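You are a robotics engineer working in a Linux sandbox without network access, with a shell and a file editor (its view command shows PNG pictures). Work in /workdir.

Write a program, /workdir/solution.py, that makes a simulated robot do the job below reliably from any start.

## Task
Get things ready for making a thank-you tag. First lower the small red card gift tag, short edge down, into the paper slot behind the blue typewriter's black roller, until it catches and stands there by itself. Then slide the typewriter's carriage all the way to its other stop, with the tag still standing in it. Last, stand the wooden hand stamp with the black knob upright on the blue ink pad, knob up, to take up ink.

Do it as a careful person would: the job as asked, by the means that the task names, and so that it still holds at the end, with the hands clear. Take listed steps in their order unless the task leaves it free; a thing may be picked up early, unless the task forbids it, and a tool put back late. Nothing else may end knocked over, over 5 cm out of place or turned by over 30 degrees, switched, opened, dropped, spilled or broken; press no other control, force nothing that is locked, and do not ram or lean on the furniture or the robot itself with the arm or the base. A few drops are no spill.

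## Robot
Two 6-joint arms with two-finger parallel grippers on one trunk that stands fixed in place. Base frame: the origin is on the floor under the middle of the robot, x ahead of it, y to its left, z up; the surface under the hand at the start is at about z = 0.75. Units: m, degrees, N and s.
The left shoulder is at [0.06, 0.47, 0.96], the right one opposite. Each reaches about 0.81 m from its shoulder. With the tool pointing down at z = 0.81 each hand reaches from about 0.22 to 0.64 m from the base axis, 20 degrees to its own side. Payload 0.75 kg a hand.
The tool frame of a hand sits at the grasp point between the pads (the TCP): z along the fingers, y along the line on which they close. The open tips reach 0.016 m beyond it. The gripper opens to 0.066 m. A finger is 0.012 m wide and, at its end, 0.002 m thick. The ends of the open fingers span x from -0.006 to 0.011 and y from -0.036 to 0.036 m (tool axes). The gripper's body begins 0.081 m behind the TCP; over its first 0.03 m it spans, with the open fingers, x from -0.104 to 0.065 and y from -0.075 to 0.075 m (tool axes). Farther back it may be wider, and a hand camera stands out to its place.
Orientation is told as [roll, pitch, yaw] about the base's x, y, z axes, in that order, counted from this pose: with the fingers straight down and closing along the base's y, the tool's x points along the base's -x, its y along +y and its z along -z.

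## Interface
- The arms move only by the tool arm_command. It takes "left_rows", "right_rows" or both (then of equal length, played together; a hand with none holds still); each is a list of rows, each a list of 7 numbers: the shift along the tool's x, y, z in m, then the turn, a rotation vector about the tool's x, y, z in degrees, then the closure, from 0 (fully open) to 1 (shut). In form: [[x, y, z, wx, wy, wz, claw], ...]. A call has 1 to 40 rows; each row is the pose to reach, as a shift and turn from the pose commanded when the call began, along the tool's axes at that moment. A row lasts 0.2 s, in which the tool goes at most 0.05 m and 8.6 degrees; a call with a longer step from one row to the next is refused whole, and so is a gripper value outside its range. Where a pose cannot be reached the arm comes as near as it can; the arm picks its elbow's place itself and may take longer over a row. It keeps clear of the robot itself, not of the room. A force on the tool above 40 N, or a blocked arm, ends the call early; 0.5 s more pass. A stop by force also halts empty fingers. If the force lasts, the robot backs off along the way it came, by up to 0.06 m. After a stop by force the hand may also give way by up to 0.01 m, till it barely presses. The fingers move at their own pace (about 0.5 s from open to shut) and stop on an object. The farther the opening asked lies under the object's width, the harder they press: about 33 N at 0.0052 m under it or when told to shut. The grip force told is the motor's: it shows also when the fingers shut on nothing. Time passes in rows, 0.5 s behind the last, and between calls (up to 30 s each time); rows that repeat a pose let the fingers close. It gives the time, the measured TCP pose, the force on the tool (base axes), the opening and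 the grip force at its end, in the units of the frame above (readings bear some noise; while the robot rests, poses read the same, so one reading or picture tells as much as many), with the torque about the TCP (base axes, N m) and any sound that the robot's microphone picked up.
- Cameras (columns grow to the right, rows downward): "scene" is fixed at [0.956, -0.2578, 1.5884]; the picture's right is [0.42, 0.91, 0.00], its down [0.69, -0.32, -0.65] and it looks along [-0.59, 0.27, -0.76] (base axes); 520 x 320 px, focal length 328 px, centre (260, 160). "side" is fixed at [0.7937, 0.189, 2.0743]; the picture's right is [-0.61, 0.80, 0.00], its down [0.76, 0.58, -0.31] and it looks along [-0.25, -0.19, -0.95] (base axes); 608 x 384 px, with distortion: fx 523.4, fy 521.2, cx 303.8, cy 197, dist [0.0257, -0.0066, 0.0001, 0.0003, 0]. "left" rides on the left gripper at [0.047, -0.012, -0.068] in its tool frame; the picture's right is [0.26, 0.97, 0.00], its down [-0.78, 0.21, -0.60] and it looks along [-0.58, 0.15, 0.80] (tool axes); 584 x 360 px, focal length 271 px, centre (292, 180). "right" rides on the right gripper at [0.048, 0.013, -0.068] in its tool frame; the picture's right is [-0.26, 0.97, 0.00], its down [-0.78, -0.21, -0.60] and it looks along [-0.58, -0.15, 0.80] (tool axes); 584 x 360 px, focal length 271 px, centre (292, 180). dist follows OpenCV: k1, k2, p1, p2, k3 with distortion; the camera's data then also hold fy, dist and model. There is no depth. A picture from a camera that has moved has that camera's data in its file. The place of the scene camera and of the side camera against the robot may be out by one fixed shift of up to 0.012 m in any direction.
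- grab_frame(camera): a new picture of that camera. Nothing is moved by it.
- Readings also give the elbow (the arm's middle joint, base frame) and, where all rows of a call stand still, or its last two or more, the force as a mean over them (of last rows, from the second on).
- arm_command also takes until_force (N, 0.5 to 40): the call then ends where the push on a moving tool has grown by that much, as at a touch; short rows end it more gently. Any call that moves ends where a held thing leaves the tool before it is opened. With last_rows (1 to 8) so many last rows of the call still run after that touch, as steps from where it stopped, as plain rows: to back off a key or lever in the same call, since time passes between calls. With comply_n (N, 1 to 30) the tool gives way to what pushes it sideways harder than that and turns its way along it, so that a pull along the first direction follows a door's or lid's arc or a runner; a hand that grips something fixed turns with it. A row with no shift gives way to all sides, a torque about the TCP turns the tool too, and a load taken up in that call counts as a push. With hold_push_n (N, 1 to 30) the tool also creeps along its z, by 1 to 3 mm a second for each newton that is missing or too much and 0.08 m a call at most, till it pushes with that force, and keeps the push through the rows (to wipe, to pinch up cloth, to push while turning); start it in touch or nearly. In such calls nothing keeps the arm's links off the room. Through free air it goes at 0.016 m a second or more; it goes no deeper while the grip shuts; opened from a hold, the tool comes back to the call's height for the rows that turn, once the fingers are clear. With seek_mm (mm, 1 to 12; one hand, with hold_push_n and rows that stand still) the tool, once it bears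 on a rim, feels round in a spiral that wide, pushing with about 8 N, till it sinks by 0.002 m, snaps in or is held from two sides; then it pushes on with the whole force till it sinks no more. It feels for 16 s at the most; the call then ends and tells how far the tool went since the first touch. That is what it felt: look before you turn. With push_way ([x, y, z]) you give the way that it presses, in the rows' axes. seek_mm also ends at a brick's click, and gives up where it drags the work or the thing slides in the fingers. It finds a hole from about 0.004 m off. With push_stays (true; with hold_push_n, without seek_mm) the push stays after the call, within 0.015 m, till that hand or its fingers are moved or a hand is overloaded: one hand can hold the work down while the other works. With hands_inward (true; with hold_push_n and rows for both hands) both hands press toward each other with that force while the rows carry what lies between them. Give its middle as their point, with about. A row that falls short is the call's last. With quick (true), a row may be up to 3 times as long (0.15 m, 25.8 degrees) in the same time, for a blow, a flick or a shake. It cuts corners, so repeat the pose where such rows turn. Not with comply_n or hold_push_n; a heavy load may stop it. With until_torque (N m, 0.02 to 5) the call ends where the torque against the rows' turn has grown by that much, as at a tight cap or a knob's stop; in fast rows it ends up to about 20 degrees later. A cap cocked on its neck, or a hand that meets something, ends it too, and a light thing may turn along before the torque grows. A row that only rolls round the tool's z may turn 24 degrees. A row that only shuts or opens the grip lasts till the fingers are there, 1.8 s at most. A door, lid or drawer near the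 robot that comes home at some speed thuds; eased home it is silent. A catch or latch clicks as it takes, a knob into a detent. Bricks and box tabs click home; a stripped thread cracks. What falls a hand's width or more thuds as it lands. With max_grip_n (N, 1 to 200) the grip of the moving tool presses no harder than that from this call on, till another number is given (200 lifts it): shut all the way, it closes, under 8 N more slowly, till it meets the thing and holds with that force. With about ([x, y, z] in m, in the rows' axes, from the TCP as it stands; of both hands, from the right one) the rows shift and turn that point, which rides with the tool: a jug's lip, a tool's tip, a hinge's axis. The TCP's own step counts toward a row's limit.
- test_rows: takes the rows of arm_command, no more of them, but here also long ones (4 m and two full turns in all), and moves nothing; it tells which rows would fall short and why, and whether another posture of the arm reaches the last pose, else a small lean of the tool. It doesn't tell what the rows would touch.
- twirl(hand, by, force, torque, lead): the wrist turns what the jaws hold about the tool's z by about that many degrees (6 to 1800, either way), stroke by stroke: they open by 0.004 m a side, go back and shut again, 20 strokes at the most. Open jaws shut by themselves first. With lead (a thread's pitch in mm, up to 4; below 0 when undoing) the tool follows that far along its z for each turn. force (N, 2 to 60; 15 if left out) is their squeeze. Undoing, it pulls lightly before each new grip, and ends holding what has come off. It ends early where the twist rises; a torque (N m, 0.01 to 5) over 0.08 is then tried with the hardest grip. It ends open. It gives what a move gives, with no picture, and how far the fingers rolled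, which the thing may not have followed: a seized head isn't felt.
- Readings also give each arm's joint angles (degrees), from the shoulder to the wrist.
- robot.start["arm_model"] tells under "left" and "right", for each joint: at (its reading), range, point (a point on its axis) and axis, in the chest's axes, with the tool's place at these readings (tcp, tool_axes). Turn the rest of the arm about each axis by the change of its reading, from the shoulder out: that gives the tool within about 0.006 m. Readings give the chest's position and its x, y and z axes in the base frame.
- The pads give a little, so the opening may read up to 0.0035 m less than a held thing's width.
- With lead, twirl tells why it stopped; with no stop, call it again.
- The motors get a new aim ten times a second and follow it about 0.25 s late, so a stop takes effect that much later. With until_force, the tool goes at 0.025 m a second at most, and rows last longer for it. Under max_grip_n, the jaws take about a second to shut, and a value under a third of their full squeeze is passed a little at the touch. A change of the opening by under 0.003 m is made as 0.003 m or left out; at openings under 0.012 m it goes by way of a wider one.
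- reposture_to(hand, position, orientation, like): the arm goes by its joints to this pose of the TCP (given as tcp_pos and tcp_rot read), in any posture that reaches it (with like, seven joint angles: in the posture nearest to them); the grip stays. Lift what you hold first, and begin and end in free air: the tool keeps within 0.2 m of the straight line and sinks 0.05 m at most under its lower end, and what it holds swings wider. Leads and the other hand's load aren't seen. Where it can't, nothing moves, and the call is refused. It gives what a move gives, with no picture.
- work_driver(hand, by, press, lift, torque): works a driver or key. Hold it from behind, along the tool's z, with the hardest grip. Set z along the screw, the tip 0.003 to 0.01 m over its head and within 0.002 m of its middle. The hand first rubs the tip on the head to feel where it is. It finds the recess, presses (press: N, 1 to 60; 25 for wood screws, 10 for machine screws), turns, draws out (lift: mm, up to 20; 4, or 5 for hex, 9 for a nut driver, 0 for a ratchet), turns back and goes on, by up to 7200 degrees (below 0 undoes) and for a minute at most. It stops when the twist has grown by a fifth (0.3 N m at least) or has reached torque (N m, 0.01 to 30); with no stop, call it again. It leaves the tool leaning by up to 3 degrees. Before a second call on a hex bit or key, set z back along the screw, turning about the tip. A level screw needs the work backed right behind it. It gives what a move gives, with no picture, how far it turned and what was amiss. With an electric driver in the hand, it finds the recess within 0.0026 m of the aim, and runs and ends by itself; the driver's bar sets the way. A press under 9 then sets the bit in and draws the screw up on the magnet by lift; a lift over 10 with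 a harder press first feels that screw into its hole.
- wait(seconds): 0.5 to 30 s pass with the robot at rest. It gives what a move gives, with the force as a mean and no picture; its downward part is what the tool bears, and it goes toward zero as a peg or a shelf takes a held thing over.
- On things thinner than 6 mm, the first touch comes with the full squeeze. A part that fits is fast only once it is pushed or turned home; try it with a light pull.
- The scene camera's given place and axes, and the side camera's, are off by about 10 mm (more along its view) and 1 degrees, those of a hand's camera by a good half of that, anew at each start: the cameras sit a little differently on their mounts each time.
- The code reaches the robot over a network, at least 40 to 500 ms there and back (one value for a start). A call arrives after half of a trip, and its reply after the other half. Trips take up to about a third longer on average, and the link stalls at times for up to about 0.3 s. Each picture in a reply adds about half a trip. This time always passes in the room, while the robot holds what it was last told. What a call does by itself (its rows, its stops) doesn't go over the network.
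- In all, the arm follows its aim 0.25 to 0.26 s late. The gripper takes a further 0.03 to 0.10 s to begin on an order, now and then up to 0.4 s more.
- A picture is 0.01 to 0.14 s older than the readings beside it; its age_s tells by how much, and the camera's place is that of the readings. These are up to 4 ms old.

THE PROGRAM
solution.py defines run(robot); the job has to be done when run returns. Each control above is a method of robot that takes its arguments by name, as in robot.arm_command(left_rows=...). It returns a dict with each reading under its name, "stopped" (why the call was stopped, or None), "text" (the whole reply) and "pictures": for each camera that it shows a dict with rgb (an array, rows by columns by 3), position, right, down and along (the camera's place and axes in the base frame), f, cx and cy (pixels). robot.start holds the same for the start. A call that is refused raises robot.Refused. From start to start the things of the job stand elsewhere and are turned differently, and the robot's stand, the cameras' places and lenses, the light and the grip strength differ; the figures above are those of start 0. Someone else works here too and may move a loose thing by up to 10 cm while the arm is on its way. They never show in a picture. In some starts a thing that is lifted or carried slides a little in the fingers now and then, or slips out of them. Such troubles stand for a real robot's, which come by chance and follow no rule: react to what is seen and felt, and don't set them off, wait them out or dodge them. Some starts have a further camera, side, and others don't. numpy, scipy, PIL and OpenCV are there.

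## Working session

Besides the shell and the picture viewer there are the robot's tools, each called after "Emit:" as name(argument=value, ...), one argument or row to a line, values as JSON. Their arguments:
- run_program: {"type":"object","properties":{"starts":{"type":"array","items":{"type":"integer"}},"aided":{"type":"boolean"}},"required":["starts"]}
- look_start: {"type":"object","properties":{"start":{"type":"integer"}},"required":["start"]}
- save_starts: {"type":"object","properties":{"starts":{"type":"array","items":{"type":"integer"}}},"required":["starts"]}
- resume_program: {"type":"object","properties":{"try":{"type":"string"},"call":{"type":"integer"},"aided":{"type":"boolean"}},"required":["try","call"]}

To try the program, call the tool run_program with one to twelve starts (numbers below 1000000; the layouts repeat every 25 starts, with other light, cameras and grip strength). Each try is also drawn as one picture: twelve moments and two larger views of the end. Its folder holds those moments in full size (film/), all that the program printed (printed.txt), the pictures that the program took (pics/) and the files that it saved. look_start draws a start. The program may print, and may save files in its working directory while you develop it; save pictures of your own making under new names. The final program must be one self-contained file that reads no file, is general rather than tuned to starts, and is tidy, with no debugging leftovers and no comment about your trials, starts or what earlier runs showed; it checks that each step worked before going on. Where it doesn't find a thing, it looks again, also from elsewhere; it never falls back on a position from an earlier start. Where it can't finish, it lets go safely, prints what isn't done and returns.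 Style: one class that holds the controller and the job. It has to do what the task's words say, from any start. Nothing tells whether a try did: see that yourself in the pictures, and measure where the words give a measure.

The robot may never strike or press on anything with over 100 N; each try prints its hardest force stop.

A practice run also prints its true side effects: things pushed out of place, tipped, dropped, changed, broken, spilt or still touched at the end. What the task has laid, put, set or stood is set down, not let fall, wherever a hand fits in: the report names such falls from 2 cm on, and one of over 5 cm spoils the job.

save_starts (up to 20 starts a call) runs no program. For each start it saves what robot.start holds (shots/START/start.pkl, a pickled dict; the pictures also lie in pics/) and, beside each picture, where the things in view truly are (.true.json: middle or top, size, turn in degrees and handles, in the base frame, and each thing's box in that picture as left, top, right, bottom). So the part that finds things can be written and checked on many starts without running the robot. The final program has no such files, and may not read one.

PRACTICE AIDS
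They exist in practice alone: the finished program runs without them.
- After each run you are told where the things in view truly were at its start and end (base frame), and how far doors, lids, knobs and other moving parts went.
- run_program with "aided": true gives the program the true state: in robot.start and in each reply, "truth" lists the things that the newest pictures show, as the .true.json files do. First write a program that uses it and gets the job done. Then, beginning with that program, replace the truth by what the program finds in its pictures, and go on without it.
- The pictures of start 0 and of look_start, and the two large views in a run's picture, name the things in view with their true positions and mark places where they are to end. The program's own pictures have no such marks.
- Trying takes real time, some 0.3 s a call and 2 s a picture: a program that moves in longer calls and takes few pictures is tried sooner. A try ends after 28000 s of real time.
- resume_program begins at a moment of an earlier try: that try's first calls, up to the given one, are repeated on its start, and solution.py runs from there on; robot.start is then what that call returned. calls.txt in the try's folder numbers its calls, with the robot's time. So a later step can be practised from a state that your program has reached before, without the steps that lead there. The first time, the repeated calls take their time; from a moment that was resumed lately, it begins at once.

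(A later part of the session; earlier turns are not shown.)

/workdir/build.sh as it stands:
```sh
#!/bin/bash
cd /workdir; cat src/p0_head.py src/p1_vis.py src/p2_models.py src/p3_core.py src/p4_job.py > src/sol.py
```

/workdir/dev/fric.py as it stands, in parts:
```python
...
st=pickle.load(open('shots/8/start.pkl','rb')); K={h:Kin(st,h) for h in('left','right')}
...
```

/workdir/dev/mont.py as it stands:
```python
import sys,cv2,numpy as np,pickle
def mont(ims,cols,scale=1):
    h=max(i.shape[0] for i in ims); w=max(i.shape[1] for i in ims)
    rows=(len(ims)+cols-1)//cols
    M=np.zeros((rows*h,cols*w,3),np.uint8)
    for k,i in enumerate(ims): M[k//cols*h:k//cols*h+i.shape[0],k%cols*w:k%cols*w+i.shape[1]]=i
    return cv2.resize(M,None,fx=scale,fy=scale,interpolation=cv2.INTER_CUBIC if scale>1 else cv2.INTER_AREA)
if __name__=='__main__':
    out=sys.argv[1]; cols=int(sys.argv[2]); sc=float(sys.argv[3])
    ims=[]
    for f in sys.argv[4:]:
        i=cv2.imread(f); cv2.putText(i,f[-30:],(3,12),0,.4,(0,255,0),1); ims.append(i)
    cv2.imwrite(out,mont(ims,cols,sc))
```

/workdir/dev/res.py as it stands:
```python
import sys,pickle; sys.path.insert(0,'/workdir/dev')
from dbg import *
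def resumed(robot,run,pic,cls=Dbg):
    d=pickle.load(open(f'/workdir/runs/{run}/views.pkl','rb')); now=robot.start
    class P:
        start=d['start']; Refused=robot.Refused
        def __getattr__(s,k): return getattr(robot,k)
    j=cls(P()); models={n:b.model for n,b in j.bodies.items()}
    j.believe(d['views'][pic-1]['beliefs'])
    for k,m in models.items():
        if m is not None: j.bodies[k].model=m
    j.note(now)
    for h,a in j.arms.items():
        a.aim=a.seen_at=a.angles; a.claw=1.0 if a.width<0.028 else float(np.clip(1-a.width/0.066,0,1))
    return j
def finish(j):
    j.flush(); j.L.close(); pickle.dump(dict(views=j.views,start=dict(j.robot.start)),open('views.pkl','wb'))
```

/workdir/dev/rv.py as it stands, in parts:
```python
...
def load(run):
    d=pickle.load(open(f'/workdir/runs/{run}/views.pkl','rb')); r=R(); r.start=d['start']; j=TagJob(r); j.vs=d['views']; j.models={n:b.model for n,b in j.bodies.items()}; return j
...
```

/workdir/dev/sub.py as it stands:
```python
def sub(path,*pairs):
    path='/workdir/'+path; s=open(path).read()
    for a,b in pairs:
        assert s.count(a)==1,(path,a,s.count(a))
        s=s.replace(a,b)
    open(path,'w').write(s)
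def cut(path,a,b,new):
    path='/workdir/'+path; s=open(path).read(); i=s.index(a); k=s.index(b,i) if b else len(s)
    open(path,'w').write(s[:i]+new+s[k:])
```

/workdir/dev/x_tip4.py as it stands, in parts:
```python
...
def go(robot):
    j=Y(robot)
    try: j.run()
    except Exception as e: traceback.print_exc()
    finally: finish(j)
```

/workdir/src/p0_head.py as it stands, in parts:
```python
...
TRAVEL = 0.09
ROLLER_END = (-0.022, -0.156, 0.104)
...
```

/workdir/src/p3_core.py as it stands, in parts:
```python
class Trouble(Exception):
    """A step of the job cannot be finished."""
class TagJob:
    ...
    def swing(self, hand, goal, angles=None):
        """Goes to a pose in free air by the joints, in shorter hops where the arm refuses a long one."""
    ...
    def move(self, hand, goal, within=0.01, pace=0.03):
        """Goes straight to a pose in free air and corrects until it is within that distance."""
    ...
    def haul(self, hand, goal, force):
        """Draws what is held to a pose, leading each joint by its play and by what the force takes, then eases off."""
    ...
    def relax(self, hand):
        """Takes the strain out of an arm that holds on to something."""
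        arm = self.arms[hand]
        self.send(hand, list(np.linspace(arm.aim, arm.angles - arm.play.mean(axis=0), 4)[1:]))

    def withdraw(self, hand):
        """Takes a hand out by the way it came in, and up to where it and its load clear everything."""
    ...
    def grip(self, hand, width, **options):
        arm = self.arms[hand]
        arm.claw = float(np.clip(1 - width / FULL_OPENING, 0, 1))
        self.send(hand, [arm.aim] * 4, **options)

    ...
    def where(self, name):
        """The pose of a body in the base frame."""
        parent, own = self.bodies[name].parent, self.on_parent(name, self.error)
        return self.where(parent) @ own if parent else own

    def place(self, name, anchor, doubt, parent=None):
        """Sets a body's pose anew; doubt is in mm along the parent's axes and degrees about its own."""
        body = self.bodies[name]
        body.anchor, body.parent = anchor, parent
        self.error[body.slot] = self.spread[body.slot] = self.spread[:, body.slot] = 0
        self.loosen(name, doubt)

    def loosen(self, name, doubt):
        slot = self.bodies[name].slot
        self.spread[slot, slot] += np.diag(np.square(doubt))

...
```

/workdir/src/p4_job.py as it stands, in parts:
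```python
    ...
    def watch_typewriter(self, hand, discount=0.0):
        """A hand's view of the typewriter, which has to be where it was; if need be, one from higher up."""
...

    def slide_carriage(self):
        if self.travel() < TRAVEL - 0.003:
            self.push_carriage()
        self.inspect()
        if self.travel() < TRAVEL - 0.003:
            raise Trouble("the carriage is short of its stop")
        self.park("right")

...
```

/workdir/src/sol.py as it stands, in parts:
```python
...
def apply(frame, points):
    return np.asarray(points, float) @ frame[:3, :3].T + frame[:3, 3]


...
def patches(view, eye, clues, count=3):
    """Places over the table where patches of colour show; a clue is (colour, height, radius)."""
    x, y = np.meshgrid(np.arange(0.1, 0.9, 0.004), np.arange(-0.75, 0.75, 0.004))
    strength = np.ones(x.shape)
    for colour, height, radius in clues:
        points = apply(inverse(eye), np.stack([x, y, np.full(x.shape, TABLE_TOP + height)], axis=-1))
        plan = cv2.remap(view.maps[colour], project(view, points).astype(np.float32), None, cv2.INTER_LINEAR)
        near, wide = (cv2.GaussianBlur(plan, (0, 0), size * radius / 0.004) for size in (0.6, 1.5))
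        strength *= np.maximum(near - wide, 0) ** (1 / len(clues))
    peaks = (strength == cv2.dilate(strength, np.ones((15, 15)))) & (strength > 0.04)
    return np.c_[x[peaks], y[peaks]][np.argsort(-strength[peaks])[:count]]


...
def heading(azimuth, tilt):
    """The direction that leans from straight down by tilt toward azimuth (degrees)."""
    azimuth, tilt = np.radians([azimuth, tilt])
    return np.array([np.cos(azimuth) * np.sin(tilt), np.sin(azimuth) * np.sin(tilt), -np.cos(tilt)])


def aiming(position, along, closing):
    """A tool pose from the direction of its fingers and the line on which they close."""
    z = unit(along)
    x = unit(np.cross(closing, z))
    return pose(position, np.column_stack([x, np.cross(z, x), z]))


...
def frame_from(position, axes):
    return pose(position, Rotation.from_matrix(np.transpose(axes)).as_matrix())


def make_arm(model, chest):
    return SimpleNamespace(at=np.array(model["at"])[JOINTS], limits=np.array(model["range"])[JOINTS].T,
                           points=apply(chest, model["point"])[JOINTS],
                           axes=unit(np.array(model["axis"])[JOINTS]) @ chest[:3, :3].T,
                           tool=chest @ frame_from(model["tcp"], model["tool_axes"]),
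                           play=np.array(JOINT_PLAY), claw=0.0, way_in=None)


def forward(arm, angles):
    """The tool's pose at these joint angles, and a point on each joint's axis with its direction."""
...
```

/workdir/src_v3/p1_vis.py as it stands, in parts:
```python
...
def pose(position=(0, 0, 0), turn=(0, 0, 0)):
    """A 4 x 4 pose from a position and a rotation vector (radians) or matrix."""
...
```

```bash
cd /workdir && grep -n 'haul\|force \|ROLL' runs/043_start18/log.txt | cut -c1-230 | head -50; grep -n 'haul' runs/027_start32/log.txt | cut -c1-230; cat shots/32/*scene*.true.json 2>/dev/null | head -c 2500; ls shots/32 shots/32/*
```

```text
39:ROLL 11.778185189796673 [' 13.6  33.5  91.4  51.4  55.8  69.2', ' 19.6  33.3  92.1  54.8  47.5  67.1', ' 25.5  34.1  91.3  57.8  39.4  65.2']
51:r haul   517  -216   860 | e   3.3  -6.2  -4.1 0.6 | q    14    34    91    50    55    70 | lag -1.83  1.75  0.05 -1.18  0.21  0.12 | F     9    -8    -2 M  0.23  0.33  0.13 t 50 
52:   force 6 aim 6.2 tip   3.3  -0.1  -4.2
54:r haul   517  -216   860 | e   2.8  -5.9  -4.6 0.7 | q    14    34    91    50    55    70 | lag -2.14  1.70  0.21 -1.29 -0.65 -0.12 | F    13    -9    -3 M  0.07  0.00 -0.08 t 51 
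55:   force 8.3 aim 5.9 tip   2.9  -0.1  -4.7
57:r haul   517  -217   860 | e   2.3  -5.9  -4.4 0.7 | q    14    34    91    50    55    70 | lag -2.51  1.63  0.33 -1.36 -0.82 -0.23 | F    11   -12    -3 M -0.14 -0.15 -0.11 t 53 
58:   force 10.5 aim 5.9 tip   2.4  -0.1  -4.5
60:r haul   517  -217   860 | e   1.5  -5.9  -4.7 0.7 | q    14    34    91    50    55    70 | lag -2.87  1.64  0.37 -1.53 -0.70 -0.04 | F     1   -17    -2 M -0.07 -0.34 -0.58 t 54 
61:   force 12.7 aim 5.9 tip   1.6  -0.1  -4.8
63:r haul   517  -216   860 | e   1.2  -5.9  -4.8 0.7 | q    14    34    91    50    55    70 | lag -3.25  1.65  0.41 -1.62 -0.57 -0.01 | F    10   -18    -3 M  0.09  0.06 -0.15 t 55 
64:   force 14.9 aim 5.9 tip   1.2  -0.1  -4.9
66:r haul   517  -216   860 | e   0.0  -5.0  -5.2 0.9 | q    14    34    91    50    55    70 | lag -3.45  1.63  0.45 -1.98 -0.54  0.08 | F     3   -19    -3 M -0.01 -0.24 -0.41 t 57 
67:   force 17.1 aim 5.9 tip  -0.1   0.8  -5.4
69:r haul   517  -216   860 | e  -1.4  -2.9  -5.1 1.1 | q    15    34    91    50    55    70 | lag -3.52  1.66  0.41 -2.08 -0.22 -0.15 | F    10   -20    -1 M -0.15  0.23  0.28 t 58 
70:   force 18.9 aim 6.8 tip  -1.6   3.8  -5.3
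72:r haul   517  -213   860 | e  -1.0  -2.0  -5.4 1.2 | q    15    34    91    50    54    70 | lag -3.54  1.68  0.38 -2.22 -0.15 -0.11 | F     7   -20    -2 M -0.17  0.20  0.35 t 60 
73:   force 20.0 aim 9.8 tip  -1.2   7.6  -5.6
75:r haul   517  -209   860 | e  -2.1  -0.5  -5.1 1.3 | q    16    34    91    50    53    70 | lag -3.44  1.65  0.34 -2.38 -0.08  0.21 | F     5   -20    -0 M -0.20  0.22  0.32 t 61 
76:   force 20.6 aim 13.6 tip  -2.3  12.9  -5.4
78:r haul   517  -203   860 | e  -1.6  -0.6  -5.4 1.6 | q    17    33    91    50    52    70 | lag -3.40  1.68  0.28 -2.59 -0.22  0.30 | F    12   -18    -1 M -0.17  0.27  0.32 t 63 
79:   force 20.7 aim 18.9 tip  -1.8  18.2  -5.7
81:r haul   516  -198   860 | e  -2.0  -1.0  -4.5 1.3 | q    17    33    91    51    52    69 | lag -3.57  1.69  0.22 -2.32  0.28  0.15 | F     6   -19    -1 M -0.19  0.21  0.31 t 65 
82:   force 20.8 aim 24.2 tip  -2.2  23.1  -4.7
84:r haul   516  -193   860 | e  -1.4  -0.6  -5.3 1.1 | q    18    33    91    52    50    69 | lag -3.59  1.73  0.37 -2.11 -0.19  0.11 | F    13   -18    -2 M -0.14  0.22  0.30 t 66 
85:   force 21.0 aim 29.1 tip  -1.5  28.4  -5.6
87:r haul   516  -188   860 | e  -2.3   0.2  -5.5 1.3 | q    19    33    91    52    50    69 | lag -3.46  1.74  0.33 -2.34 -0.11  0.39 | F    13   -17    -1 M -0.20  0.22  0.29 t 68 
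88:   force 21.1 aim 34.4 tip  -2.5  34.5  -5.8
90:r haul   516  -182   860 | e  -2.0  -0.0  -5.5 1.3 | q    19    33    92    52    48    69 | lag -3.41  1.68  0.42 -2.33 -0.30  0.49 | F    12   -18    -1 M -0.16  0.22  0.28 t 70 
91:   force 20.9 aim 40.5 tip  -2.2  40.4  -5.8
93:r haul   516  -176   860 | e  -2.6   0.3  -4.6 1.2 | q    20    33    91    53    48    69 | lag -3.41  1.66  0.34 -2.23  0.09  0.47 | F     2   -21    -1 M -0.08  0.29  0.18 t 71 
94:   force 20.7 aim 46.4 tip  -2.9  46.6  -4.8
96:r haul   516  -170   860 | e  -1.7  -0.3  -4.4 1.3 | q    21    33    91    53    46    68 | lag -3.44  1.62  0.34 -2.31 -0.08  0.35 | F     4   -21     0 M -0.17  0.21  0.27 t 73 
97:   force 20.4 aim 52.6 tip  -1.9  52.1  -4.6
99:r haul   516  -164   860 | e  -1.9  -0.5  -4.0 1.3 | q    22    33    91    53    45    68 | lag -3.41  1.53  0.38 -2.48 -0.09  0.61 | F     4   -21     0 M -0.17  0.22  0.28 t 74 
100:   force 20.4 aim 58.1 tip  -2.1  57.5  -4.3
102:r haul   515  -159   860 | e  -2.2   0.2  -3.6 1.1 | q    22    33    92    54    44    68 | lag -3.33  1.43  0.58 -2.13 -0.32  0.54 | F     8   -19     1 M -0.16  0.22  0.27 t 76 
103:   force 20.5 aim 63.5 tip  -2.3  63.6  -3.8
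105:r haul   515  -153   860 | e  -2.5  -0.2  -2.8 1.2 | q    23    33    92    54    43    67 | lag -3.38  1.32  0.68 -1.97 -0.17  0.08 | F     3   -20     1 M -0.17  0.22  0.28 t 78 
106:   force 20.2 aim 69.6 tip  -2.7  69.3  -3.0
108:r haul   515  -147   859 | e  -1.7  -0.9  -1.9 1.0 | q    24    33    92    55    42    67 | lag -3.55  1.27  0.71 -1.55 -0.10 -0.42 | F     1   -22     2 M -0.16  0.17  0.30 t 79 
109:   force 20.2 aim 75.3 tip  -1.8  74.4  -2.0
111:r haul   515  -142   859 | e  -1.8  -0.1  -0.6 0.7 | q    24    33    92    56    41    67 | lag -3.51  1.13  0.85 -1.17 -0.25 -0.53 | F     4   -20    -0 M  0.07  0.28  0.11 t 81 
112:   force 20.3 aim 80.4 tip  -1.8  80.2  -0.7
114:r haul   515  -136   859 | e  -3.5  -1.2  -0.7 0.6 | q    25    33    92    56    40    67 | lag -3.55  0.95  1.07 -1.44  0.07 -0.09 | F    -9   -26     1 M  0.10  0.21  0.02 t 82 
115:   force 20.2 aim 86.2 tip  -3.6  85.1  -0.8
117:r haul   515  -131   859 | e  -2.9  -0.9   0.1 0.8 | q    26    33    92    56    39    66 | lag -3.54  0.87  1.11 -1.41 -0.20 -0.23 | F    -2   -23     3 M  0.00  0.26  0.19 t 84 
118:   force 20.4 aim 91.1 tip  -3.0  90.1  -0.1
120:r haul   515  -126   859 | e  -0.2  -5.9   0.9 0.6 | q    26    33    91    56    39    67 | lag -4.17  0.74  1.07 -1.90  0.11  0.27 | F   -14   -32     3 M  0.17  0.31  0.08 t 86 
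121:   force 20.6 aim 96.0 tip  -0.2  90.0   0.8
123:r haul   515  -126   859 | e   2.2  -5.7   1.6 1.1 | q    26    33    91    56    38    66 | lag -4.53  0.78  1.00 -1.65 -0.80 -0.24 | F    -8   -29     3 M -0.28 -0.47 -0.51 t 88 
156:r haul   507  -178   853 | e   0.1  -3.1  -0.5 0.7 | q    19    32    94    59    43    67 | lag -2.55  0.55  0.71 -1.62 -0.16  0.81 | F    -9   -20     6 M -0.30 -0.39 -0.46 t 151 
157:r haul   507  -149   853 | e  -0.2  -2.6  -0.4 0.8 | q    22    34    91    58    42    71 | lag -2.50  0.61  0.56 -1.92  0.03  1.17 | F    -6   -20     6 M -0.17 -0.04 -0.12 t 154 
158:r haul   507  -120   853 | e  -0.1  -2.0  -0.3 0.9 | q    26    36    87    57    40    76 | lag -2.39  0.62  0.47 -2.26 -0.04  1.51 | F    -0   -18     6 M -0.29  0.29  0.22 t 157 
159:r haul   507  -115   853 | e  -0.3  -1.1  -0.4 0.9 | q    26    36    87    56    40    77 | lag -2.27  0.66  0.40 -2.34 -0.12  1.67 | F     3   -15     6 M -0.34  0.25  0.13 t 159 
161:r haul   507  -113   853 | e   0.1  -2.9  -0.5 1.0 | q    26    37    86    56    40    77 | lag  0.00  0.00  0.00  0.00  0.00  0.00 | F    -1    -2     1 M -0.07 -0.54 -0.40 t 161 stopped in row 6 (right hand): the force on t
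shots/32/start.pkl

shots/32:
pics
start.pkl

shots/32/pics:
000_left.json
000_left.png
000_left.true.json
000_right.json
000_right.png
000_right.true.json
000_scene.json
000_scene.png
000_scene.true.json
000_side.json
000_side.png
000_side.true.json
```

```bash
cd /workdir && tail -22 runs/043_start32/log.txt | cut -c1-200; python3 -c "
import json
d=json.load(open('shots/32/pics/000_scene.true.json'))
for t in (d if isinstance(d,list) else d['things']): print(t)
"; python3 dev/mont.py view/m.png 2 0.6 runs/043_start32/v11.jpg runs/043_start32/v12.jpg runs/043_start18/v11.jpg runs/043_start18/v12.jpg; ls runs/043_start32/film
```

```text
r haul   507  -215   858 | e   1.6  -5.8  -1.0 0.3 | q    14    31    95    57    49    67 | lag -7.14  1.35  0.52 -2.14 -0.46 -0.52 | F    11   -36     1 M -0.22  0.36  0.70 t 83 
   force 36.0 aim 14.3 tip   1.5   8.5  -1.0
TRUE
r haul   507  -215   858 | e   1.4  -5.8  -1.1 0.4 | q    14    31    95    57    49    67 | lag -7.14  1.39  0.47 -2.21 -0.34 -0.45 | F    10   -36     1 M -0.22  0.36  0.72 t 85 
   force 36.0 aim 14.5 tip   1.3   8.7  -1.1
TRUE
r haul   507  -215   858 | e   1.2  -5.7  -1.1 0.4 | q    14    31    95    57    49    67 | lag -7.12  1.37  0.50 -2.20 -0.35 -0.40 | F     9   -37     1 M -0.24  0.29  0.62 t 86 
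   force 36.0 aim 14.7 tip   1.1   9.0  -1.1
TRUE
r haul   507  -215   858 | e   1.2  -5.6  -0.9 0.5 | q    14    31    95    57    49    67 | lag -7.13  1.40  0.40 -2.29 -0.22 -0.34 | F     7   -36     0 M -0.25  0.21  0.56 t 87 
   force 36.0 aim 15.0 tip   1.1   9.3  -0.9
TRUE
r haul   507  -214   858 | e   1.1  -5.7  -0.8 0.4 | q    14    31    95    57    49    67 | lag -7.12  1.36  0.43 -2.31 -0.23 -0.12 | F     4   -38     0 M -0.12  0.34  0.63 t 89 
   force 36.0 aim 15.3 tip   1.0   9.6  -0.8
TRUE
PIC 12 right go push_carriage
r relax   508  -220   858 | e   0.0  -1.2  -1.3 0.4 | q    14    31    95    57    49    68 | lag  0.02  1.19  0.46 -0.71 -0.22  0.26 | F    -9    -3    -2  t 90 
r glide   508  -241   886 | e  -0.4  -1.1  -3.2 0.6 | q    11    28    95    53    53    70 | lag  0.17  2.51 -0.18 -0.43 -0.26  0.26 | F    14     4    -6  t 92 
r glide   507  -242  1000 | e   2.0  -0.6  -0.0 0.4 | q    11    19    85    46    66    85 | lag  0.04  2.51  0.78 -0.13 -0.53  0.09 | F    -0     1    -9  t 94 
PIC 13 right go push_carriage
   fit  typewriter 0.91 529.5 -52.6 750.5 rot   0.1   0.1   0.1 | q   1.0   0.5  -0.5  -3.6   2.6   1.2 | h  -0.4   0.2   1.4   0.2   0.3   0.1
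   fit  carriage   0.95 travel 9.0 | q   1.0   0.5  -0.5  -3.6   2.6   1.2 | h  -0.3   0.2   1.4   0.2   0.3   0.1
{'name': 'gift tag', 'centre': [0.58, -0.33, 0.819], 'size': [0.05, 0.1, 0.002], 'yaw': -90.0, 'tilt': 0, 'foot_top_z': [0.818, 0.819], 'box': [192, 249, 228, 288]}
{'name': 'typewriter paper slot', 'top': [0.536, -0.05, 0.833], 'size': [0.146, 0.006], 'yaw': -90.0}
{'name': 'typewriter carriage', 'centre': [0.519, -0.048, 0.846], 'handles': [[0.412, 0.08, 0.874]], 'moves': 'slides', 'axis': [0.0, 1.0, 0.0], 'now': 0.0, 'shut_open': [0.0, 0.09], 'box': [228, 135, 315, 226]}
{'name': 'thanks stamp', 'centre': [0.452, 0.22, 0.784], 'size': [0.06, 0.03, 0.068], 'yaw': -128.0, 'tilt': 0, 'foot_top_z': [0.75, 0.818], 'box': [307, 135, 325, 153]}
{'name': 'blue ink pad', 'centre': [0.665, 0.221, 0.757], 'size': [0.1, 0.075, 0.015], 'yaw': -44.0, 'tilt': 0, 'foot_top_z': [0.75, 0.765], 'box': [351, 171, 379, 197]}
{'name': 'digit 8 key', 'centre': [0.378, -0.095, 0.819], 'handles': [[0.378, -0.095, 0.821]], 'moves': 'slides', 'axis': [0.0, 0.0, -1.0], 'now': -0.0, 'shut_open': [0.0, 0.009]}
{'name': 'digit 9 key', 'centre': [0.378, -0.117, 0.819], 'handles': [[0.378, -0.117, 0.821]], 'moves': 'slides', 'axis': [0.0, 0.0, -1.0], 'now': -0.0, 'shut_open': [0.0, 0.009]}
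{'name': 'digit 7 key', 'centre': [0.378, -0.072, 0.819], 'handles': [[0.378, -0.072, 0.821]], 'moves': 'slides', 'axis': [0.0, 0.0, -1.0], 'now': -0.0, 'shut_open': [0.0, 0.009]}
{'name': 'digit 0 key', 'centre': [0.378, -0.14, 0.819], 'handles': [[0.378, -0.14, 0.821]], 'moves': 'slides', 'axis': [0.0, 0.0, -1.0], 'now': -0.0, 'shut_open': [0.0, 0.009]}
{'name': 'digit 6 key', 'centre': [0.378, -0.05, 0.819], 'handles': [[0.378, -0.05, 0.821]], 'moves': 'slides', 'axis': [0.0, 0.0, -1.0], 'now': -0.0, 'shut_open': [0.0, 0.009]}
{'name': 'letter i key', 'centre': [0.357, -0.106, 0.81], 'handles': [[0.357, -0.106, 0.812]], 'moves': 'slides', 'axis': [0.0, 0.0, -1.0], 'now': -0.0, 'shut_open': [0.0, 0.009]}
{'name': 'letter u key', 'centre': [0.357, -0.084, 0.81], 'handles': [[0.357, -0.084, 0.812]], 'moves': 'slides', 'axis': [0.0, 0.0, -1.0], 'now': -0.0, 'shut_open': [0.0, 0.009]}
{'name': 'letter o key', 'centre': [0.357, -0.129, 0.81], 'handles': [[0.357, -0.129, 0.812]], 'moves': 'slides', 'axis': [0.0, 0.0, -1.0], 'now': -0.0, 'shut_open': [0.0, 0.009]}
{'name': 'letter y key', 'centre': [0.357, -0.061, 0.81], 'handles': [[0.357, -0.061, 0.812]], 'moves': 'slides', 'axis': [0.0, 0.0, -1.0], 'now': -0.0, 'shut_open': [0.0, 0.009]}
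{'name': 'digit 5 key', 'centre': [0.378, -0.027, 0.819], 'handles': [[0.378, -0.027, 0.821]], 'moves': 'slides', 'axis': [0.0, 0.0, -1.0], 'now': -0.0, 'shut_open': [0.0, 0.009]}
{'name': 'letter p key', 'centre': [0.357, -0.151, 0.81], 'handles': [[0.357, -0.151, 0.812]], 'moves': 'slides', 'axis': [0.0, 0.0, -1.0], 'now': -0.0, 'shut_open': [0.0, 0.009]}
00_0s.png
01_6s.png
02_22s.png
03_30s.png
04_41s.png
05_47s.png
06_58s.png
07_63s.png
08_74s.png
09_79s.png
10_90s.png
11_94s.png
```

View /workdir/view/m.png

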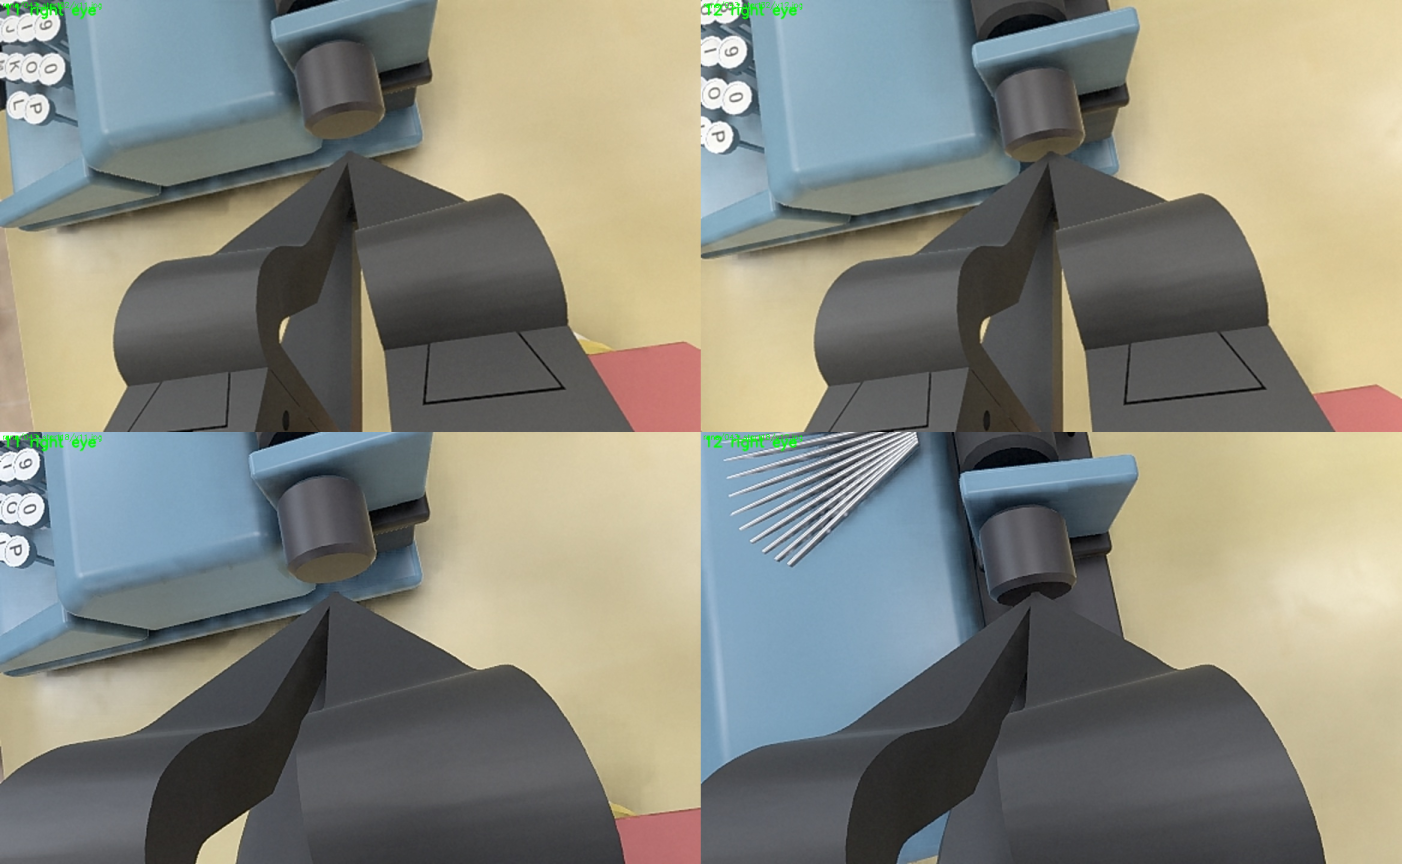

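```bash
cd /workdir && cat > dev/t_jac.py <<'E'
import sys,pickle; sys.path.insert(0,'/workdir/dev')
from dbg import *
np.set_printoptions(precision=3,suppress=True,linewidth=160)
d=pickle.load(open('runs/043_start32/views.pkl','rb')); st=d['start']
chest=frame_from(st['chest position'],st['chest axes']); arm=make_arm(st['arm_model']['right'],chest)
q=d['views'][11]['angles']['right']; print(q)
tool,p,a=forward(arm,q); tip=apply(tool,(0.0053,0,0.016)); print('tip',tip); print(p); print(a)
J=np.cross(a,tip-p); print('tip velocity per rad (rows joints)\n',J)
print('mm per deg\n',J*17.45)
E
python3 dev/t_jac.py; sed -n 40,50p runs/043_start32/log.txt | cut -c1-200; tail -5 runs/043_start32/calls.txt | cut -c1-400; cat dev/t_force.py | head -40; cat dev/fric.py | head -30
```

```text
[13.679 31.395 94.823 57.033 49.118 67.486]
tip [ 0.524 -0.212  0.856]
[[ 0.06  -0.47   0.912]
 [ 0.06  -0.47   0.96 ]
 [ 0.261 -0.421  1.185]
 [ 0.418 -0.383  1.067]
 [ 0.496 -0.364  1.008]
 [ 0.51  -0.292  0.933]]
[[ 0.     0.     1.   ]
 [-0.236  0.972  0.   ]
 [-0.236  0.972  0.   ]
 [ 0.784  0.191 -0.591]
 [ 0.353  0.646  0.677]
 [ 0.127  0.684 -0.719]]
tip velocity per rad (rows joints)
 [[-0.257  0.464  0.   ]
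 [-0.101 -0.025 -0.511]
 [-0.319 -0.078 -0.304]
 [ 0.06   0.103  0.113]
 [-0.2    0.072  0.036]
 [ 0.005 -0.     0.001]]
mm per deg
 [[-4.493  8.091  0.   ]
 [-1.758 -0.428 -8.924]
 [-5.574 -1.356 -5.309]
 [ 1.056  1.791  1.979]
 [-3.495  1.255  0.625]
 [ 0.09  -0.006  0.01 ]]
r grip 0 0.0 18.1 F   -16    -2    -2 
PIC 9 right go push_carriage
   fit  typewriter 0.89 528.7 -52.9 750.4 rot   0.1   0.1   0.0 | q   1.0   0.4  -0.3  -3.7   2.4   1.3 | h   0.3   0.1   0.9   0.2   0.4  -0.1
   fit  carriage   0.90 travel 0.1 | q   1.1   0.4  -0.3  -3.7   2.4   1.4 | h   0.1   0.4   0.6   0.2   0.4  -0.1
r glide   507  -242   888 | e  -2.1   0.0  -2.3 0.3 | q    11    28    94    54    56    72 | lag -0.20  0.12  0.29  0.04  0.16 -0.13 | F     5    -0     5  t 41 
PIC 10 right go push_carriage
   fit  typewriter 0.89 529.3 -52.8 750.4 rot   0.0   0.1   0.0 | q   1.0   0.5  -0.5  -3.7   2.5   1.3 | h   0.1   0.3   1.3   0.1   0.4  -0.1
   fit  carriage   0.91 travel 0.2 | q   1.0   0.5  -0.4  -3.6   2.5   1.3 | h  -0.3   0.3   1.3   0.1   0.5   0.0
r glide   507  -237   858 | e  -0.2  -0.0  -0.9 0.6 | q    11    32    94    55    53    69 | lag -0.04  0.19 -0.18 -0.88  0.25  0.58 | F     3    -1     5  t 44 
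PIC 11 right go push_carriage
r haul   507  -223   858 | e   3.9  -6.1  -2.1 0.6 | q    12    32    95    56    50    68 | lag -1.85  1.51  0.10 -1.30  0.01  0.17 | F     7   -11    -0 M  0.07  0.34  0.40 t 47 
57 89.0 s grab_frame
58 90.5 s arm_command
59 91.9 s arm_command
60 93.5 s arm_command
61 93.8 s grab_frame
import sys,pickle; sys.path.insert(0,'/workdir/src')
from sol import *
def go(run):
    st=pickle.load(open(f'/workdir/runs/{run}/views.pkl','rb'))['start']
    arm=make_arm(st['arm_model']['right'],frame_from(st['chest position'],st['chest axes']))
    first=True
    for l in open(f'/workdir/runs/{run}/log.txt'):
        if l.startswith('r haul') and 'stopped' not in l:
            p=l.split('|'); q=np.array(p[2].split()[1:],float); lag=np.array(p[3].split()[1:],float); F=p[4].split()[1:4]
            tool,pts,ax=forward(arm,q); J=np.cross(ax,apply(tool,(0.005,0,0.016))-pts)
            if first: print(run,(JOINT_GIVE[:,None]*J).round(3)); first=False
            A=JOINT_GIVE[:,None]*J; mid=np.mean(JOINT_PLAY,axis=0); w=1/np.array([.2,1.0,.6,.2,.3,.2])
            Fs=np.linalg.lstsq(A*w[:,None],(lag-mid)*w,rcond=None)[0]
            print(Fs.round(0),F,(lag-mid-A@Fs).round(1))
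for r in sys.argv[1:]: go(r)
from ld import *
from plot import *
st=pickle.load(open('shots/8/start.pkl','rb')); K={h:Kin(st,h) for h in('left','right')}
S=[[[] for j in range(6)] for _ in range(2)]
for r,c in zip(sys.argv[1:],CS):
    D=load(r); prev={}
    for h,tag,t,qc,qm,F,T in D['data']:
        p,R,P,A=K[h].fk(qm,True); tau=np.cross(A,p-P)@np.array(F)+A@np.array(T)
        d=np.sign(qc-prev.get(h,qc))*(np.abs(qc-prev.get(h,qc))>0.5); prev[h]=qc
        rad=lambda X:np.hypot(X[0]-P[0][0],X[1]-P[0][1])
        if h=='left': continue
        for j in range(6):
            mk={1:'^',-1:'v',0:'.'}[int(d[j])]
            S[0][j].append((tau[j],(qm-qc)[j],c,mk))
            S[1][j].append((rad(P[4]) if j!=2 else rad(P[4])-rad(P[2]),(qm-qc)[j],c,mk))
cv2.imwrite('view/b.png',mont([panel(S[i][j],f'J{j+1} dq vs '+('tau','reach')[i]) for i in range(2) for j in range(6)],3))
```

```bash
cd /workdir && for r in 033_start50 041_start50 032_start50 031_start50; do echo "== $r"; grep 'r haul' runs/$r/log.txt | cut -c1-200; done; cat dev/x_roll3.py
```

```text
== 033_start50
r haul   514  -203   856 | e   0.0  -3.4  -1.5 0.5 | q    16    34    90    51    52    74 | lag -0.78  1.17  0.46 -0.82  0.36  0.20 | F   -11    -9    -1 M -0.01 -0.20 -0.36 t 137 
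r haul   514  -199   856 | e   0.5  -6.5  -1.7 0.7 | q    16    34    90    51    52    73 | lag -1.66  1.24  0.37 -1.22  0.92 -0.17 | F     3   -13     7 M  0.02  0.40  0.53 t 139 
r haul   514  -195   856 | e   0.3  -9.5  -2.1 0.9 | q    17    34    91    51    51    73 | lag -2.40  1.20  0.47 -1.68  1.19 -0.06 | F     2   -19     9 M  0.08  0.45  0.47 t 141 
r haul   514  -191   856 | e   0.5  -7.1  -2.2 0.9 | q    17    34    91    52    50    74 | lag -2.50  1.27  0.35 -1.80  0.87  0.31 | F     4   -18     8 M -0.12  0.39  0.41 t 143 
r haul   514  -187   856 | e   0.1  -6.9  -2.1 1.0 | q    18    34    91    52    49    74 | lag -2.87  1.20  0.45 -1.96  0.79  0.56 | F     4   -19     7 M -0.23  0.47  0.45 t 145 
r haul   514  -187   856 | e  -0.2  -6.2  -2.2 0.8 | q    18    34    91    52    49    73 | lag -3.13  1.14  0.63 -1.89  0.49  0.41 | F    -3   -22     4 M  0.08  0.23  0.13 t 147 
r haul   514  -187   856 | e   0.2  -5.5  -2.1 0.9 | q    18    34    91    52    49    74 | lag -3.46  1.23  0.47 -2.03  0.42  0.53 | F    -8   -25     2 M  0.30  0.30  0.05 t 149 
r haul   514  -187   856 | e  -0.1  -3.2  -2.1 0.9 | q    19    34    91    52    49    74 | lag -3.50  1.20  0.48 -2.26 -0.05  0.78 | F    -6   -24     1 M -0.12 -0.20 -0.38 t 151 
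r haul   514  -187   856 | e  -0.1  -2.9  -2.0 0.9 | q    19    34    91    52    49    74 | lag -3.83  1.21  0.47 -2.35 -0.17  0.88 | F     1   -25     2 M -0.05  0.45  0.31 t 153 
r haul   514  -187   856 | e  -0.2  -2.7  -2.0 0.9 | q    19    34    91    52    49    74 | lag -4.21  1.21  0.50 -2.42 -0.24  0.90 | F     3   -24     2 M -0.13  0.47  0.31 t 154 
== 041_start50
r haul   513  -201   855 | e  -0.2  -3.9  -1.8 0.6 | q    16    34    91    52    52    74 | lag -0.93  1.21  0.56 -0.48  0.35  0.14 | F    -8    -8     0 M  0.22  0.18  0.06 t 50 
r haul   513  -197   855 | e   0.2  -6.6  -2.0 0.7 | q    16    34    91    51    52    74 | lag -1.72  1.25  0.43 -1.26  0.85 -0.03 | F     2   -14     6 M  0.18  0.45  0.38 t 52 
r haul   513  -191   855 | e -10.0   8.6 -11.1 2.3 | q    19    35    91    51    50    74 | lag  0.03  2.09  0.60 -1.70 -0.02  0.29 | F    -7    -3    -0 M -0.33 -0.06 -0.02 t 54 
r haul   513  -169   855 | e  -6.6  -6.4 -12.3 3.0 | q    21    35    91    52    47    72 | lag -1.93  2.09  0.57 -2.82  1.54 -0.08 | F    -1   -19     3 M  0.04  0.65  0.93 t 57 
r haul   513  -159   855 | e  -7.3  -4.2 -11.6 3.0 | q    22    35    91    53    44    70 | lag -1.98  1.97  0.79 -2.37  1.23 -1.11 | F     3   -18     4 M -0.19  0.64  1.14 t 59 
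r haul   513  -147   855 | e  -3.9 -11.6 -10.9 3.6 | q    23    34    92    53    42    69 | lag -2.71  1.58  1.09 -3.11  1.09 -2.20 | F    -6   -26     4 M -0.31  0.51  1.29 t 61 
r haul   513  -143   855 | e  -1.6 -14.2 -10.7 3.9 | q    23    34    92    53    41    68 | lag -2.97  1.48  1.16 -3.28  0.79 -2.68 | F    -0   -25     6 M -0.76  0.55  1.67 t 63 
r haul   513  -139   855 | e   0.2 -16.3 -10.2 4.0 | q    23    34    92    53    40    68 | lag -3.31  1.42  1.16 -3.36  0.76 -3.00 | F    -4   -28     6 M -0.85  0.50  1.69 t 65 
r haul   513  -137   855 | e   0.6 -17.7 -10.1 4.1 | q    24    34    91    53    40    68 | lag -3.44  1.37  1.15 -3.62  0.86 -2.91 | F    -8   -30     1 M -0.31  0.41  1.39 t 67 
r haul   513  -137   855 | e   0.9 -17.6  -9.9 4.1 | q    24    34    92    53    39    67 | lag -3.44  1.32  1.26 -3.41  0.66 -3.12 | F   -10   -32     4 M -0.67  0.54  1.42 t 69 
r haul   513  -136   855 | e   1.1 -17.9  -9.8 4.2 | q    24    34    92    53    39    67 | lag -3.45  1.31  1.21 -3.56  0.65 -3.05 | F    -9   -32     4 M -0.59  0.55  1.44 t 70 
r haul   513  -136   855 | e   1.2 -18.0  -9.8 4.2 | q    24    34    91    53    39    68 | lag -3.47  1.33  1.18 -3.59  0.69 -3.01 | F    -9   -32     3 M -0.54  0.49  1.46 t 72 
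r haul   513  -136   855 | e   1.2 -18.0  -9.8 4.2 | q    24    34    92    53    39    67 | lag -3.48  1.32  1.21 -3.51  0.66 -3.15 | F    -9   -32     4 M -0.57  0.50  1.45 t 74 
r haul   513  -136   855 | e   1.3 -18.0  -9.8 4.3 | q    24    34    91    53    39    68 | lag -3.45  1.33  1.16 -3.71  0.65 -2.98 | F   -12   -33     5 M -0.13  0.16  1.54 t 76 
r haul   513  -136   855 | e   1.5 -17.9  -9.8 4.3 | q    24    34    91    53    39    67 | lag -3.45  1.35  1.12 -3.66  0.63 -3.08 | F   -10   -32     2 M -0.48  0.43  1.48 t 78 
== 032_start50
== 031_start50
r haul   514  -187   856 | e -11.1   5.6 -11.0 3.0 | q    20    35    91    52    50    73 | lag  0.00  0.00  0.00  0.00  0.00  0.00 | F     4    17   -11 M -0.44 -0.29 -0.13 t 137 stopped in row 10 (
r haul   514  -164   856 | e  -0.0 -11.6 -10.4 2.1 | q    21    35    91    53    45    71 | lag -1.44  0.00  0.00  0.00  0.00  0.00 | F     5    -7   -15 M -0.29  0.32  0.81 t 140 
r haul   514  -157   856 | e   8.2  -7.0  -5.5 1.7 | q    22    35    91    55    41    71 | lag -3.65  1.84  0.35 -0.90 -1.22  0.26 | F     5   -14   -28 M -0.62 -0.32  0.32 t 144 
r haul   514  -146   856 | e  13.9  -9.4  -1.2 2.4 | q    23    35    90    56    39    71 | lag -4.62  1.66 -0.09 -1.14 -1.56  0.59 | F    13   -17   -27 M -0.28  0.25  0.72 t 146 
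r haul   514  -137   856 | e  16.7 -13.3   1.7 2.6 | q    24    35    90    56    37    71 | lag -5.92  1.47 -0.27 -1.71 -1.29  1.13 | F     7   -26   -26 M -0.10  0.32  0.55 t 148 
r haul   515  -132   856 | e  18.9 -21.1  -8.6 2.8 | q    24    36    90    56    36    70 | lag  0.00  0.00  0.00  0.00  0.00  0.00 | F     6     0    -9 M -0.08  0.27  0.37 t 150 stopped in row 7 (r
r haul   514  -134   856 | e  17.1 -18.0  -8.6 2.4 | q    24    36    90    56    37    70 | lag  0.00  0.00  0.00  0.00  0.00  0.00 | F    -0     1    -1 M -0.15  0.11  0.27 t 154 stopped in row 18 (
r haul   514  -134   856 | e  16.6 -18.2  -8.6 2.3 | q    24    36    90    55    37    70 | lag  0.00  0.00  0.00  0.00  0.00  0.00 | F     1     0    -1 M -0.10  0.19  0.36 t 159 stopped in row 21 (
r haul   514  -134   856 | e  16.6 -18.2  -8.6 2.3 | q    24    36    90    55    37    70 | lag  0.00  0.00  0.00  0.00  0.00  0.00 | F     0     1    -0 M -0.16  0.03  0.20 t 164 stopped in row 21 (
r haul   514  -134   856 | e  16.5 -18.2  -8.6 2.3 | q    24    36    90    55    37    69 | lag  0.00  0.00  0.00  0.00  0.00  0.00 | F     0     0    -1 M -0.12  0.17  0.30 t 168 stopped in row 19 (
r haul   514  -134   856 | e  16.1 -18.2  -8.5 2.3 | q    24    36    90    55    37    70 | lag  0.00  0.00  0.00  0.00  0.00  0.00 | F     1     1    -3 M -0.14  0.11  0.27 t 173 stopped in row 21 (
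r haul   514  -133   856 | e  15.9 -18.1  -8.5 2.3 | q    24    36    90    55    37    70 | lag  0.00  0.00  0.00  0.00  0.00  0.00 | F     1     0    -2 M -0.12  0.09  0.27 t 178 stopped in row 21 (
from res import *
class X(Dbg):
    def haul2(self, hand, goal, force):
        arm = self.arms[hand]
        angles = self.reach(hand, goal, arm.angles)[0]
        tool, points, axes = forward(arm, angles)
        way = np.clip((angles - arm.angles) / 1.0, -1, 1); way[[1,2]] = 0
        play = arm.play.mean(axis=0) + way * (arm.play[0] - arm.play[1]) / 2
        aim = angles - play + JOINT_GIVE * (np.cross(axes, tool[:3, 3] - points) @ force)
        rows = int(gap(forward(arm, arm.aim)[0], forward(arm, aim)[0])[0] / 0.005) + 2
        r = self.send(hand, [*np.linspace(arm.aim, aim, rows + 1)[1:], aim, aim]); self.rep(hand,goal,'haul'); return r
    def push_carriage(self):
        frame = None
        def knob(back, up, travel):
            fingers = heading(81, 43)
            grasp = aiming((0,0,0), fingers, np.cross(fingers, (0, 1, 0)))
            return self.where("typewriter") @ pose(np.add(ROLLER_END, (0, travel - back, up)), (0, roll * (0.5 - travel / TRAVEL), 0)) @ grasp
        arm = self.arms["right"]
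        roll = 0
        points = forward(arm, self.posture("right", knob(0, 0, TRAVEL / 2)))[1]
        out, lever = points[4] - points[1], points[4] - knob(0, 0, TRAVEL / 2)[:3, 3]
        roll = TRAVEL * out[1] / (out @ np.cross((0, 1, 0), lever))
        self.log('ROLL', np.degrees(roll), [f(self.posture("right", knob(0,0,t))) for t in (0,.045,.09)])
        first = self.travel()
        self.swing("right", knob(0.04, 0.15, first))
        self.grip("right", 0.045)
        self.watch_typewriter("right")
        self.move("right", knob(0.015, 0.04, self.travel()), 0.004)
        self.watch_typewriter("right", 0.2)
        first = self.travel()
        arm.way_in = knob(0.02, 0.05, first)
        self.move("right", knob(0, 0, first), 0.003, 0.015)
        self.grip("right", 0, max_grip_n=20)
        start, along = self.where("right"), self.where("typewriter")[:3, 1]
        travel = first; force = 12
        def truth():
            r=self.robot.grab_frame(camera='scene')
            self.log('   TRUE',[(t['name'][-8:],t.get('top',t.get('centre')),t.get('yaw'),t.get('now')) for t in r['truth'] if 'typewriter' in t['name']][1:])
        for lead,force in [(.004,2.4),(.008,4.8),(.012,7.2),(.014,8),(.016,9.6),(.016,9.6),(.016,9.6),(.018,10),(.018,10),(.018,10),(.018,10),(.018,10),(.018,10),(.018,10),(.018,10)]:
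            moved = self.haul2("right", knob(0,0,travel+lead), force * along)
            travel = first + (self.where("right") - start)[:3, 3] @ along
            self.log('   force',force,'tip',round(travel*1000,1)); truth()
            if not moved: break
        for k in range(0):
            aim = min(travel + 0.02, TRAVEL + 0.004)
            moved = self.haul2("right", knob(0,0,aim), force * along)
            last, travel = travel, first + (self.where("right") - start)[:3, 3] @ along
            self.log('   force',force,'aim',round(aim*1000,1),'travel',round(travel*1000,1))
            if travel > TRAVEL-0.003 and travel-last<0.001: break
            force = np.clip(force + (400 * (aim - travel) if aim < TRAVEL else 2), 8, 32)
        return
        self.grip("right", 0.036, max_grip_n=200)
        self.place("carriage", pose((0, min(travel, TRAVEL), 0)), (0.5, 4, 0.7, 0, 0, 0), "typewriter")
        self.loosen("typewriter", (2, 2, 0, 0, 0, 0.5))
        arm.way_in = pose((0, -0.02, 0.05)) @ self.where("right")
        self.withdraw("right")
        self.watch_typewriter("right")
def go(robot,run,pic):
    j=resumed(robot,run,pic,X)
    try: j.push_carriage()
    except Exception as e: traceback.print_exc()
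    finally: finish(j)
```

```bash
cd /workdir && cp -r src src_v4 && cat > /tmp/e1.py <<'E'
import sys; sys.path.insert(0,'dev')
from sub import sub
s=open('src/p4_job.py').read()
a=s.index('    def push_carriage(self):'); b=s.index('    def slide_carriage(self):')
new='''    def take_roller(self):
        """Shuts the right hand on the roller's right knob, with the fingertips next to the carriage's end plate."""
        def knob(back, up):
            fingers = heading(81, 43)
            grasp = aiming(np.add(ROLLER_END, (0, -back, up)), fingers, np.cross(fingers, (0, 1, 0)))
            return self.where("carriage") @ grasp

        self.swing("right", knob(0.04, 0.15))
        self.grip("right", 0.045)
        self.watch_typewriter("right")
        self.move("right", knob(0.015, 0.04), 0.004)
        self.watch_typewriter("right", 0.2)  # from so near, much of the outline lies in shade
        self.arms["right"].way_in = knob(0.02, 0.05)
        self.move("right", knob(0, 0), 0.003, 0.015)
        self.grip("right", 0, max_grip_n=20)

    def push_carriage(self):
        """Pushes the carriage along until it goes no farther or the hand leaves the line of its rail, and lets go."""
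        arm, start, along = self.arms["right"], self.where("right"), self.where("typewriter")[:3, 1]
        first = aim = travel = self.travel()
        force, stalls, astray = 16, 0, arm.width < 0.018
        while not astray and stalls < np.clip(1000 * (TRAVEL - travel) + 2, 1, 5):
            aim = min(aim, travel + 0.002) + np.clip(TRAVEL + 0.002 - travel, 0.002, 0.024)
            moved = self.haul("right", pose((aim - first) * along) @ start, force * along)
            shift = (self.where("right") - start)[:3, 3]
            last, travel = travel, first + shift @ along
            astray = np.linalg.norm(np.cross(shift, along)) > 0.006 or travel > TRAVEL + 0.012 or arm.width < 0.018
            stalls = stalls + 1 if travel - last < (0.0007 if moved else 0.0015) else 0
            if (stalls or aim - travel > 0.004) and travel < TRAVEL - 0.002:
                force = min(force + 4, 32)
        self.relax("right")
        self.grip("right", 0.035, max_grip_n=200)
        doubt = 15 if astray else 3
        self.place("carriage", pose((0, min(travel, TRAVEL), 0)), (0.5, doubt, 0.7, 0, 0, 0), "typewriter")
        self.loosen("typewriter", (doubt, doubt, 0, 0, 0, doubt / 5))
        arm.way_in = pose((0, -0.02, 0.05)) @ self.where("right")
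        self.withdraw("right")
        if astray:
            raise Trouble("the hand has left the line of the carriage")
        self.watch_typewriter("right")

'''
open('src/p4_job.py','w').write(s[:a]+new+s[b:])
sub('src/p4_job.py',('''0.003:
            self.push_carriage()''','''0.003:
            self.take_roller()
            self.push_carriage()'''))
sub('src/p1_vis.py',('np.arange(0.1, 0.9, 0.004), np.arange(-0.75, 0.75, 0.004)','np.arange(0.1, 0.86, 0.004), np.arange(-0.64, 0.64, 0.004)'))
E
python3 /tmp/e1.py && ./build.sh && cp dev/wrap_dbg.py solution.py && python3 -c "
import sys; sys.path.insert(0,'src'); import sol"
```

```text
Traceback (most recent call last):
  File "/tmp/e1.py", line 52, in <module>
    sub('src/p1_vis.py',('np.arange(0.1, 0.9, 0.004), np.arange(-0.75, 0.75, 0.004)','np.arange(0.1, 0.86, 0.004), np.arange(-0.64, 0.64, 0.004)'))
    ~~~^^^^^^^^^^^^^^^^^^^^^^^^^^^^^^^^^^^^^^^^^^^^^^^^^^^^^^^^^^^^^^^^^^^^^^^^^^^^^^^^^^^^^^^^^^^^^^^^^^^^^^^^^^^^^^^^^^^^^^^^^^^^^^^^^^^^^^^^^^^^
  File "/workdir/dev/sub.py", line 4, in sub
    assert s.count(a)==1,(path,a,s.count(a))
           ^^^^^^^^^^^^^
AssertionError: ('/workdir/src/p1_vis.py', 'np.arange(0.1, 0.9, 0.004), np.arange(-0.75, 0.75, 0.004)', 0)
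```

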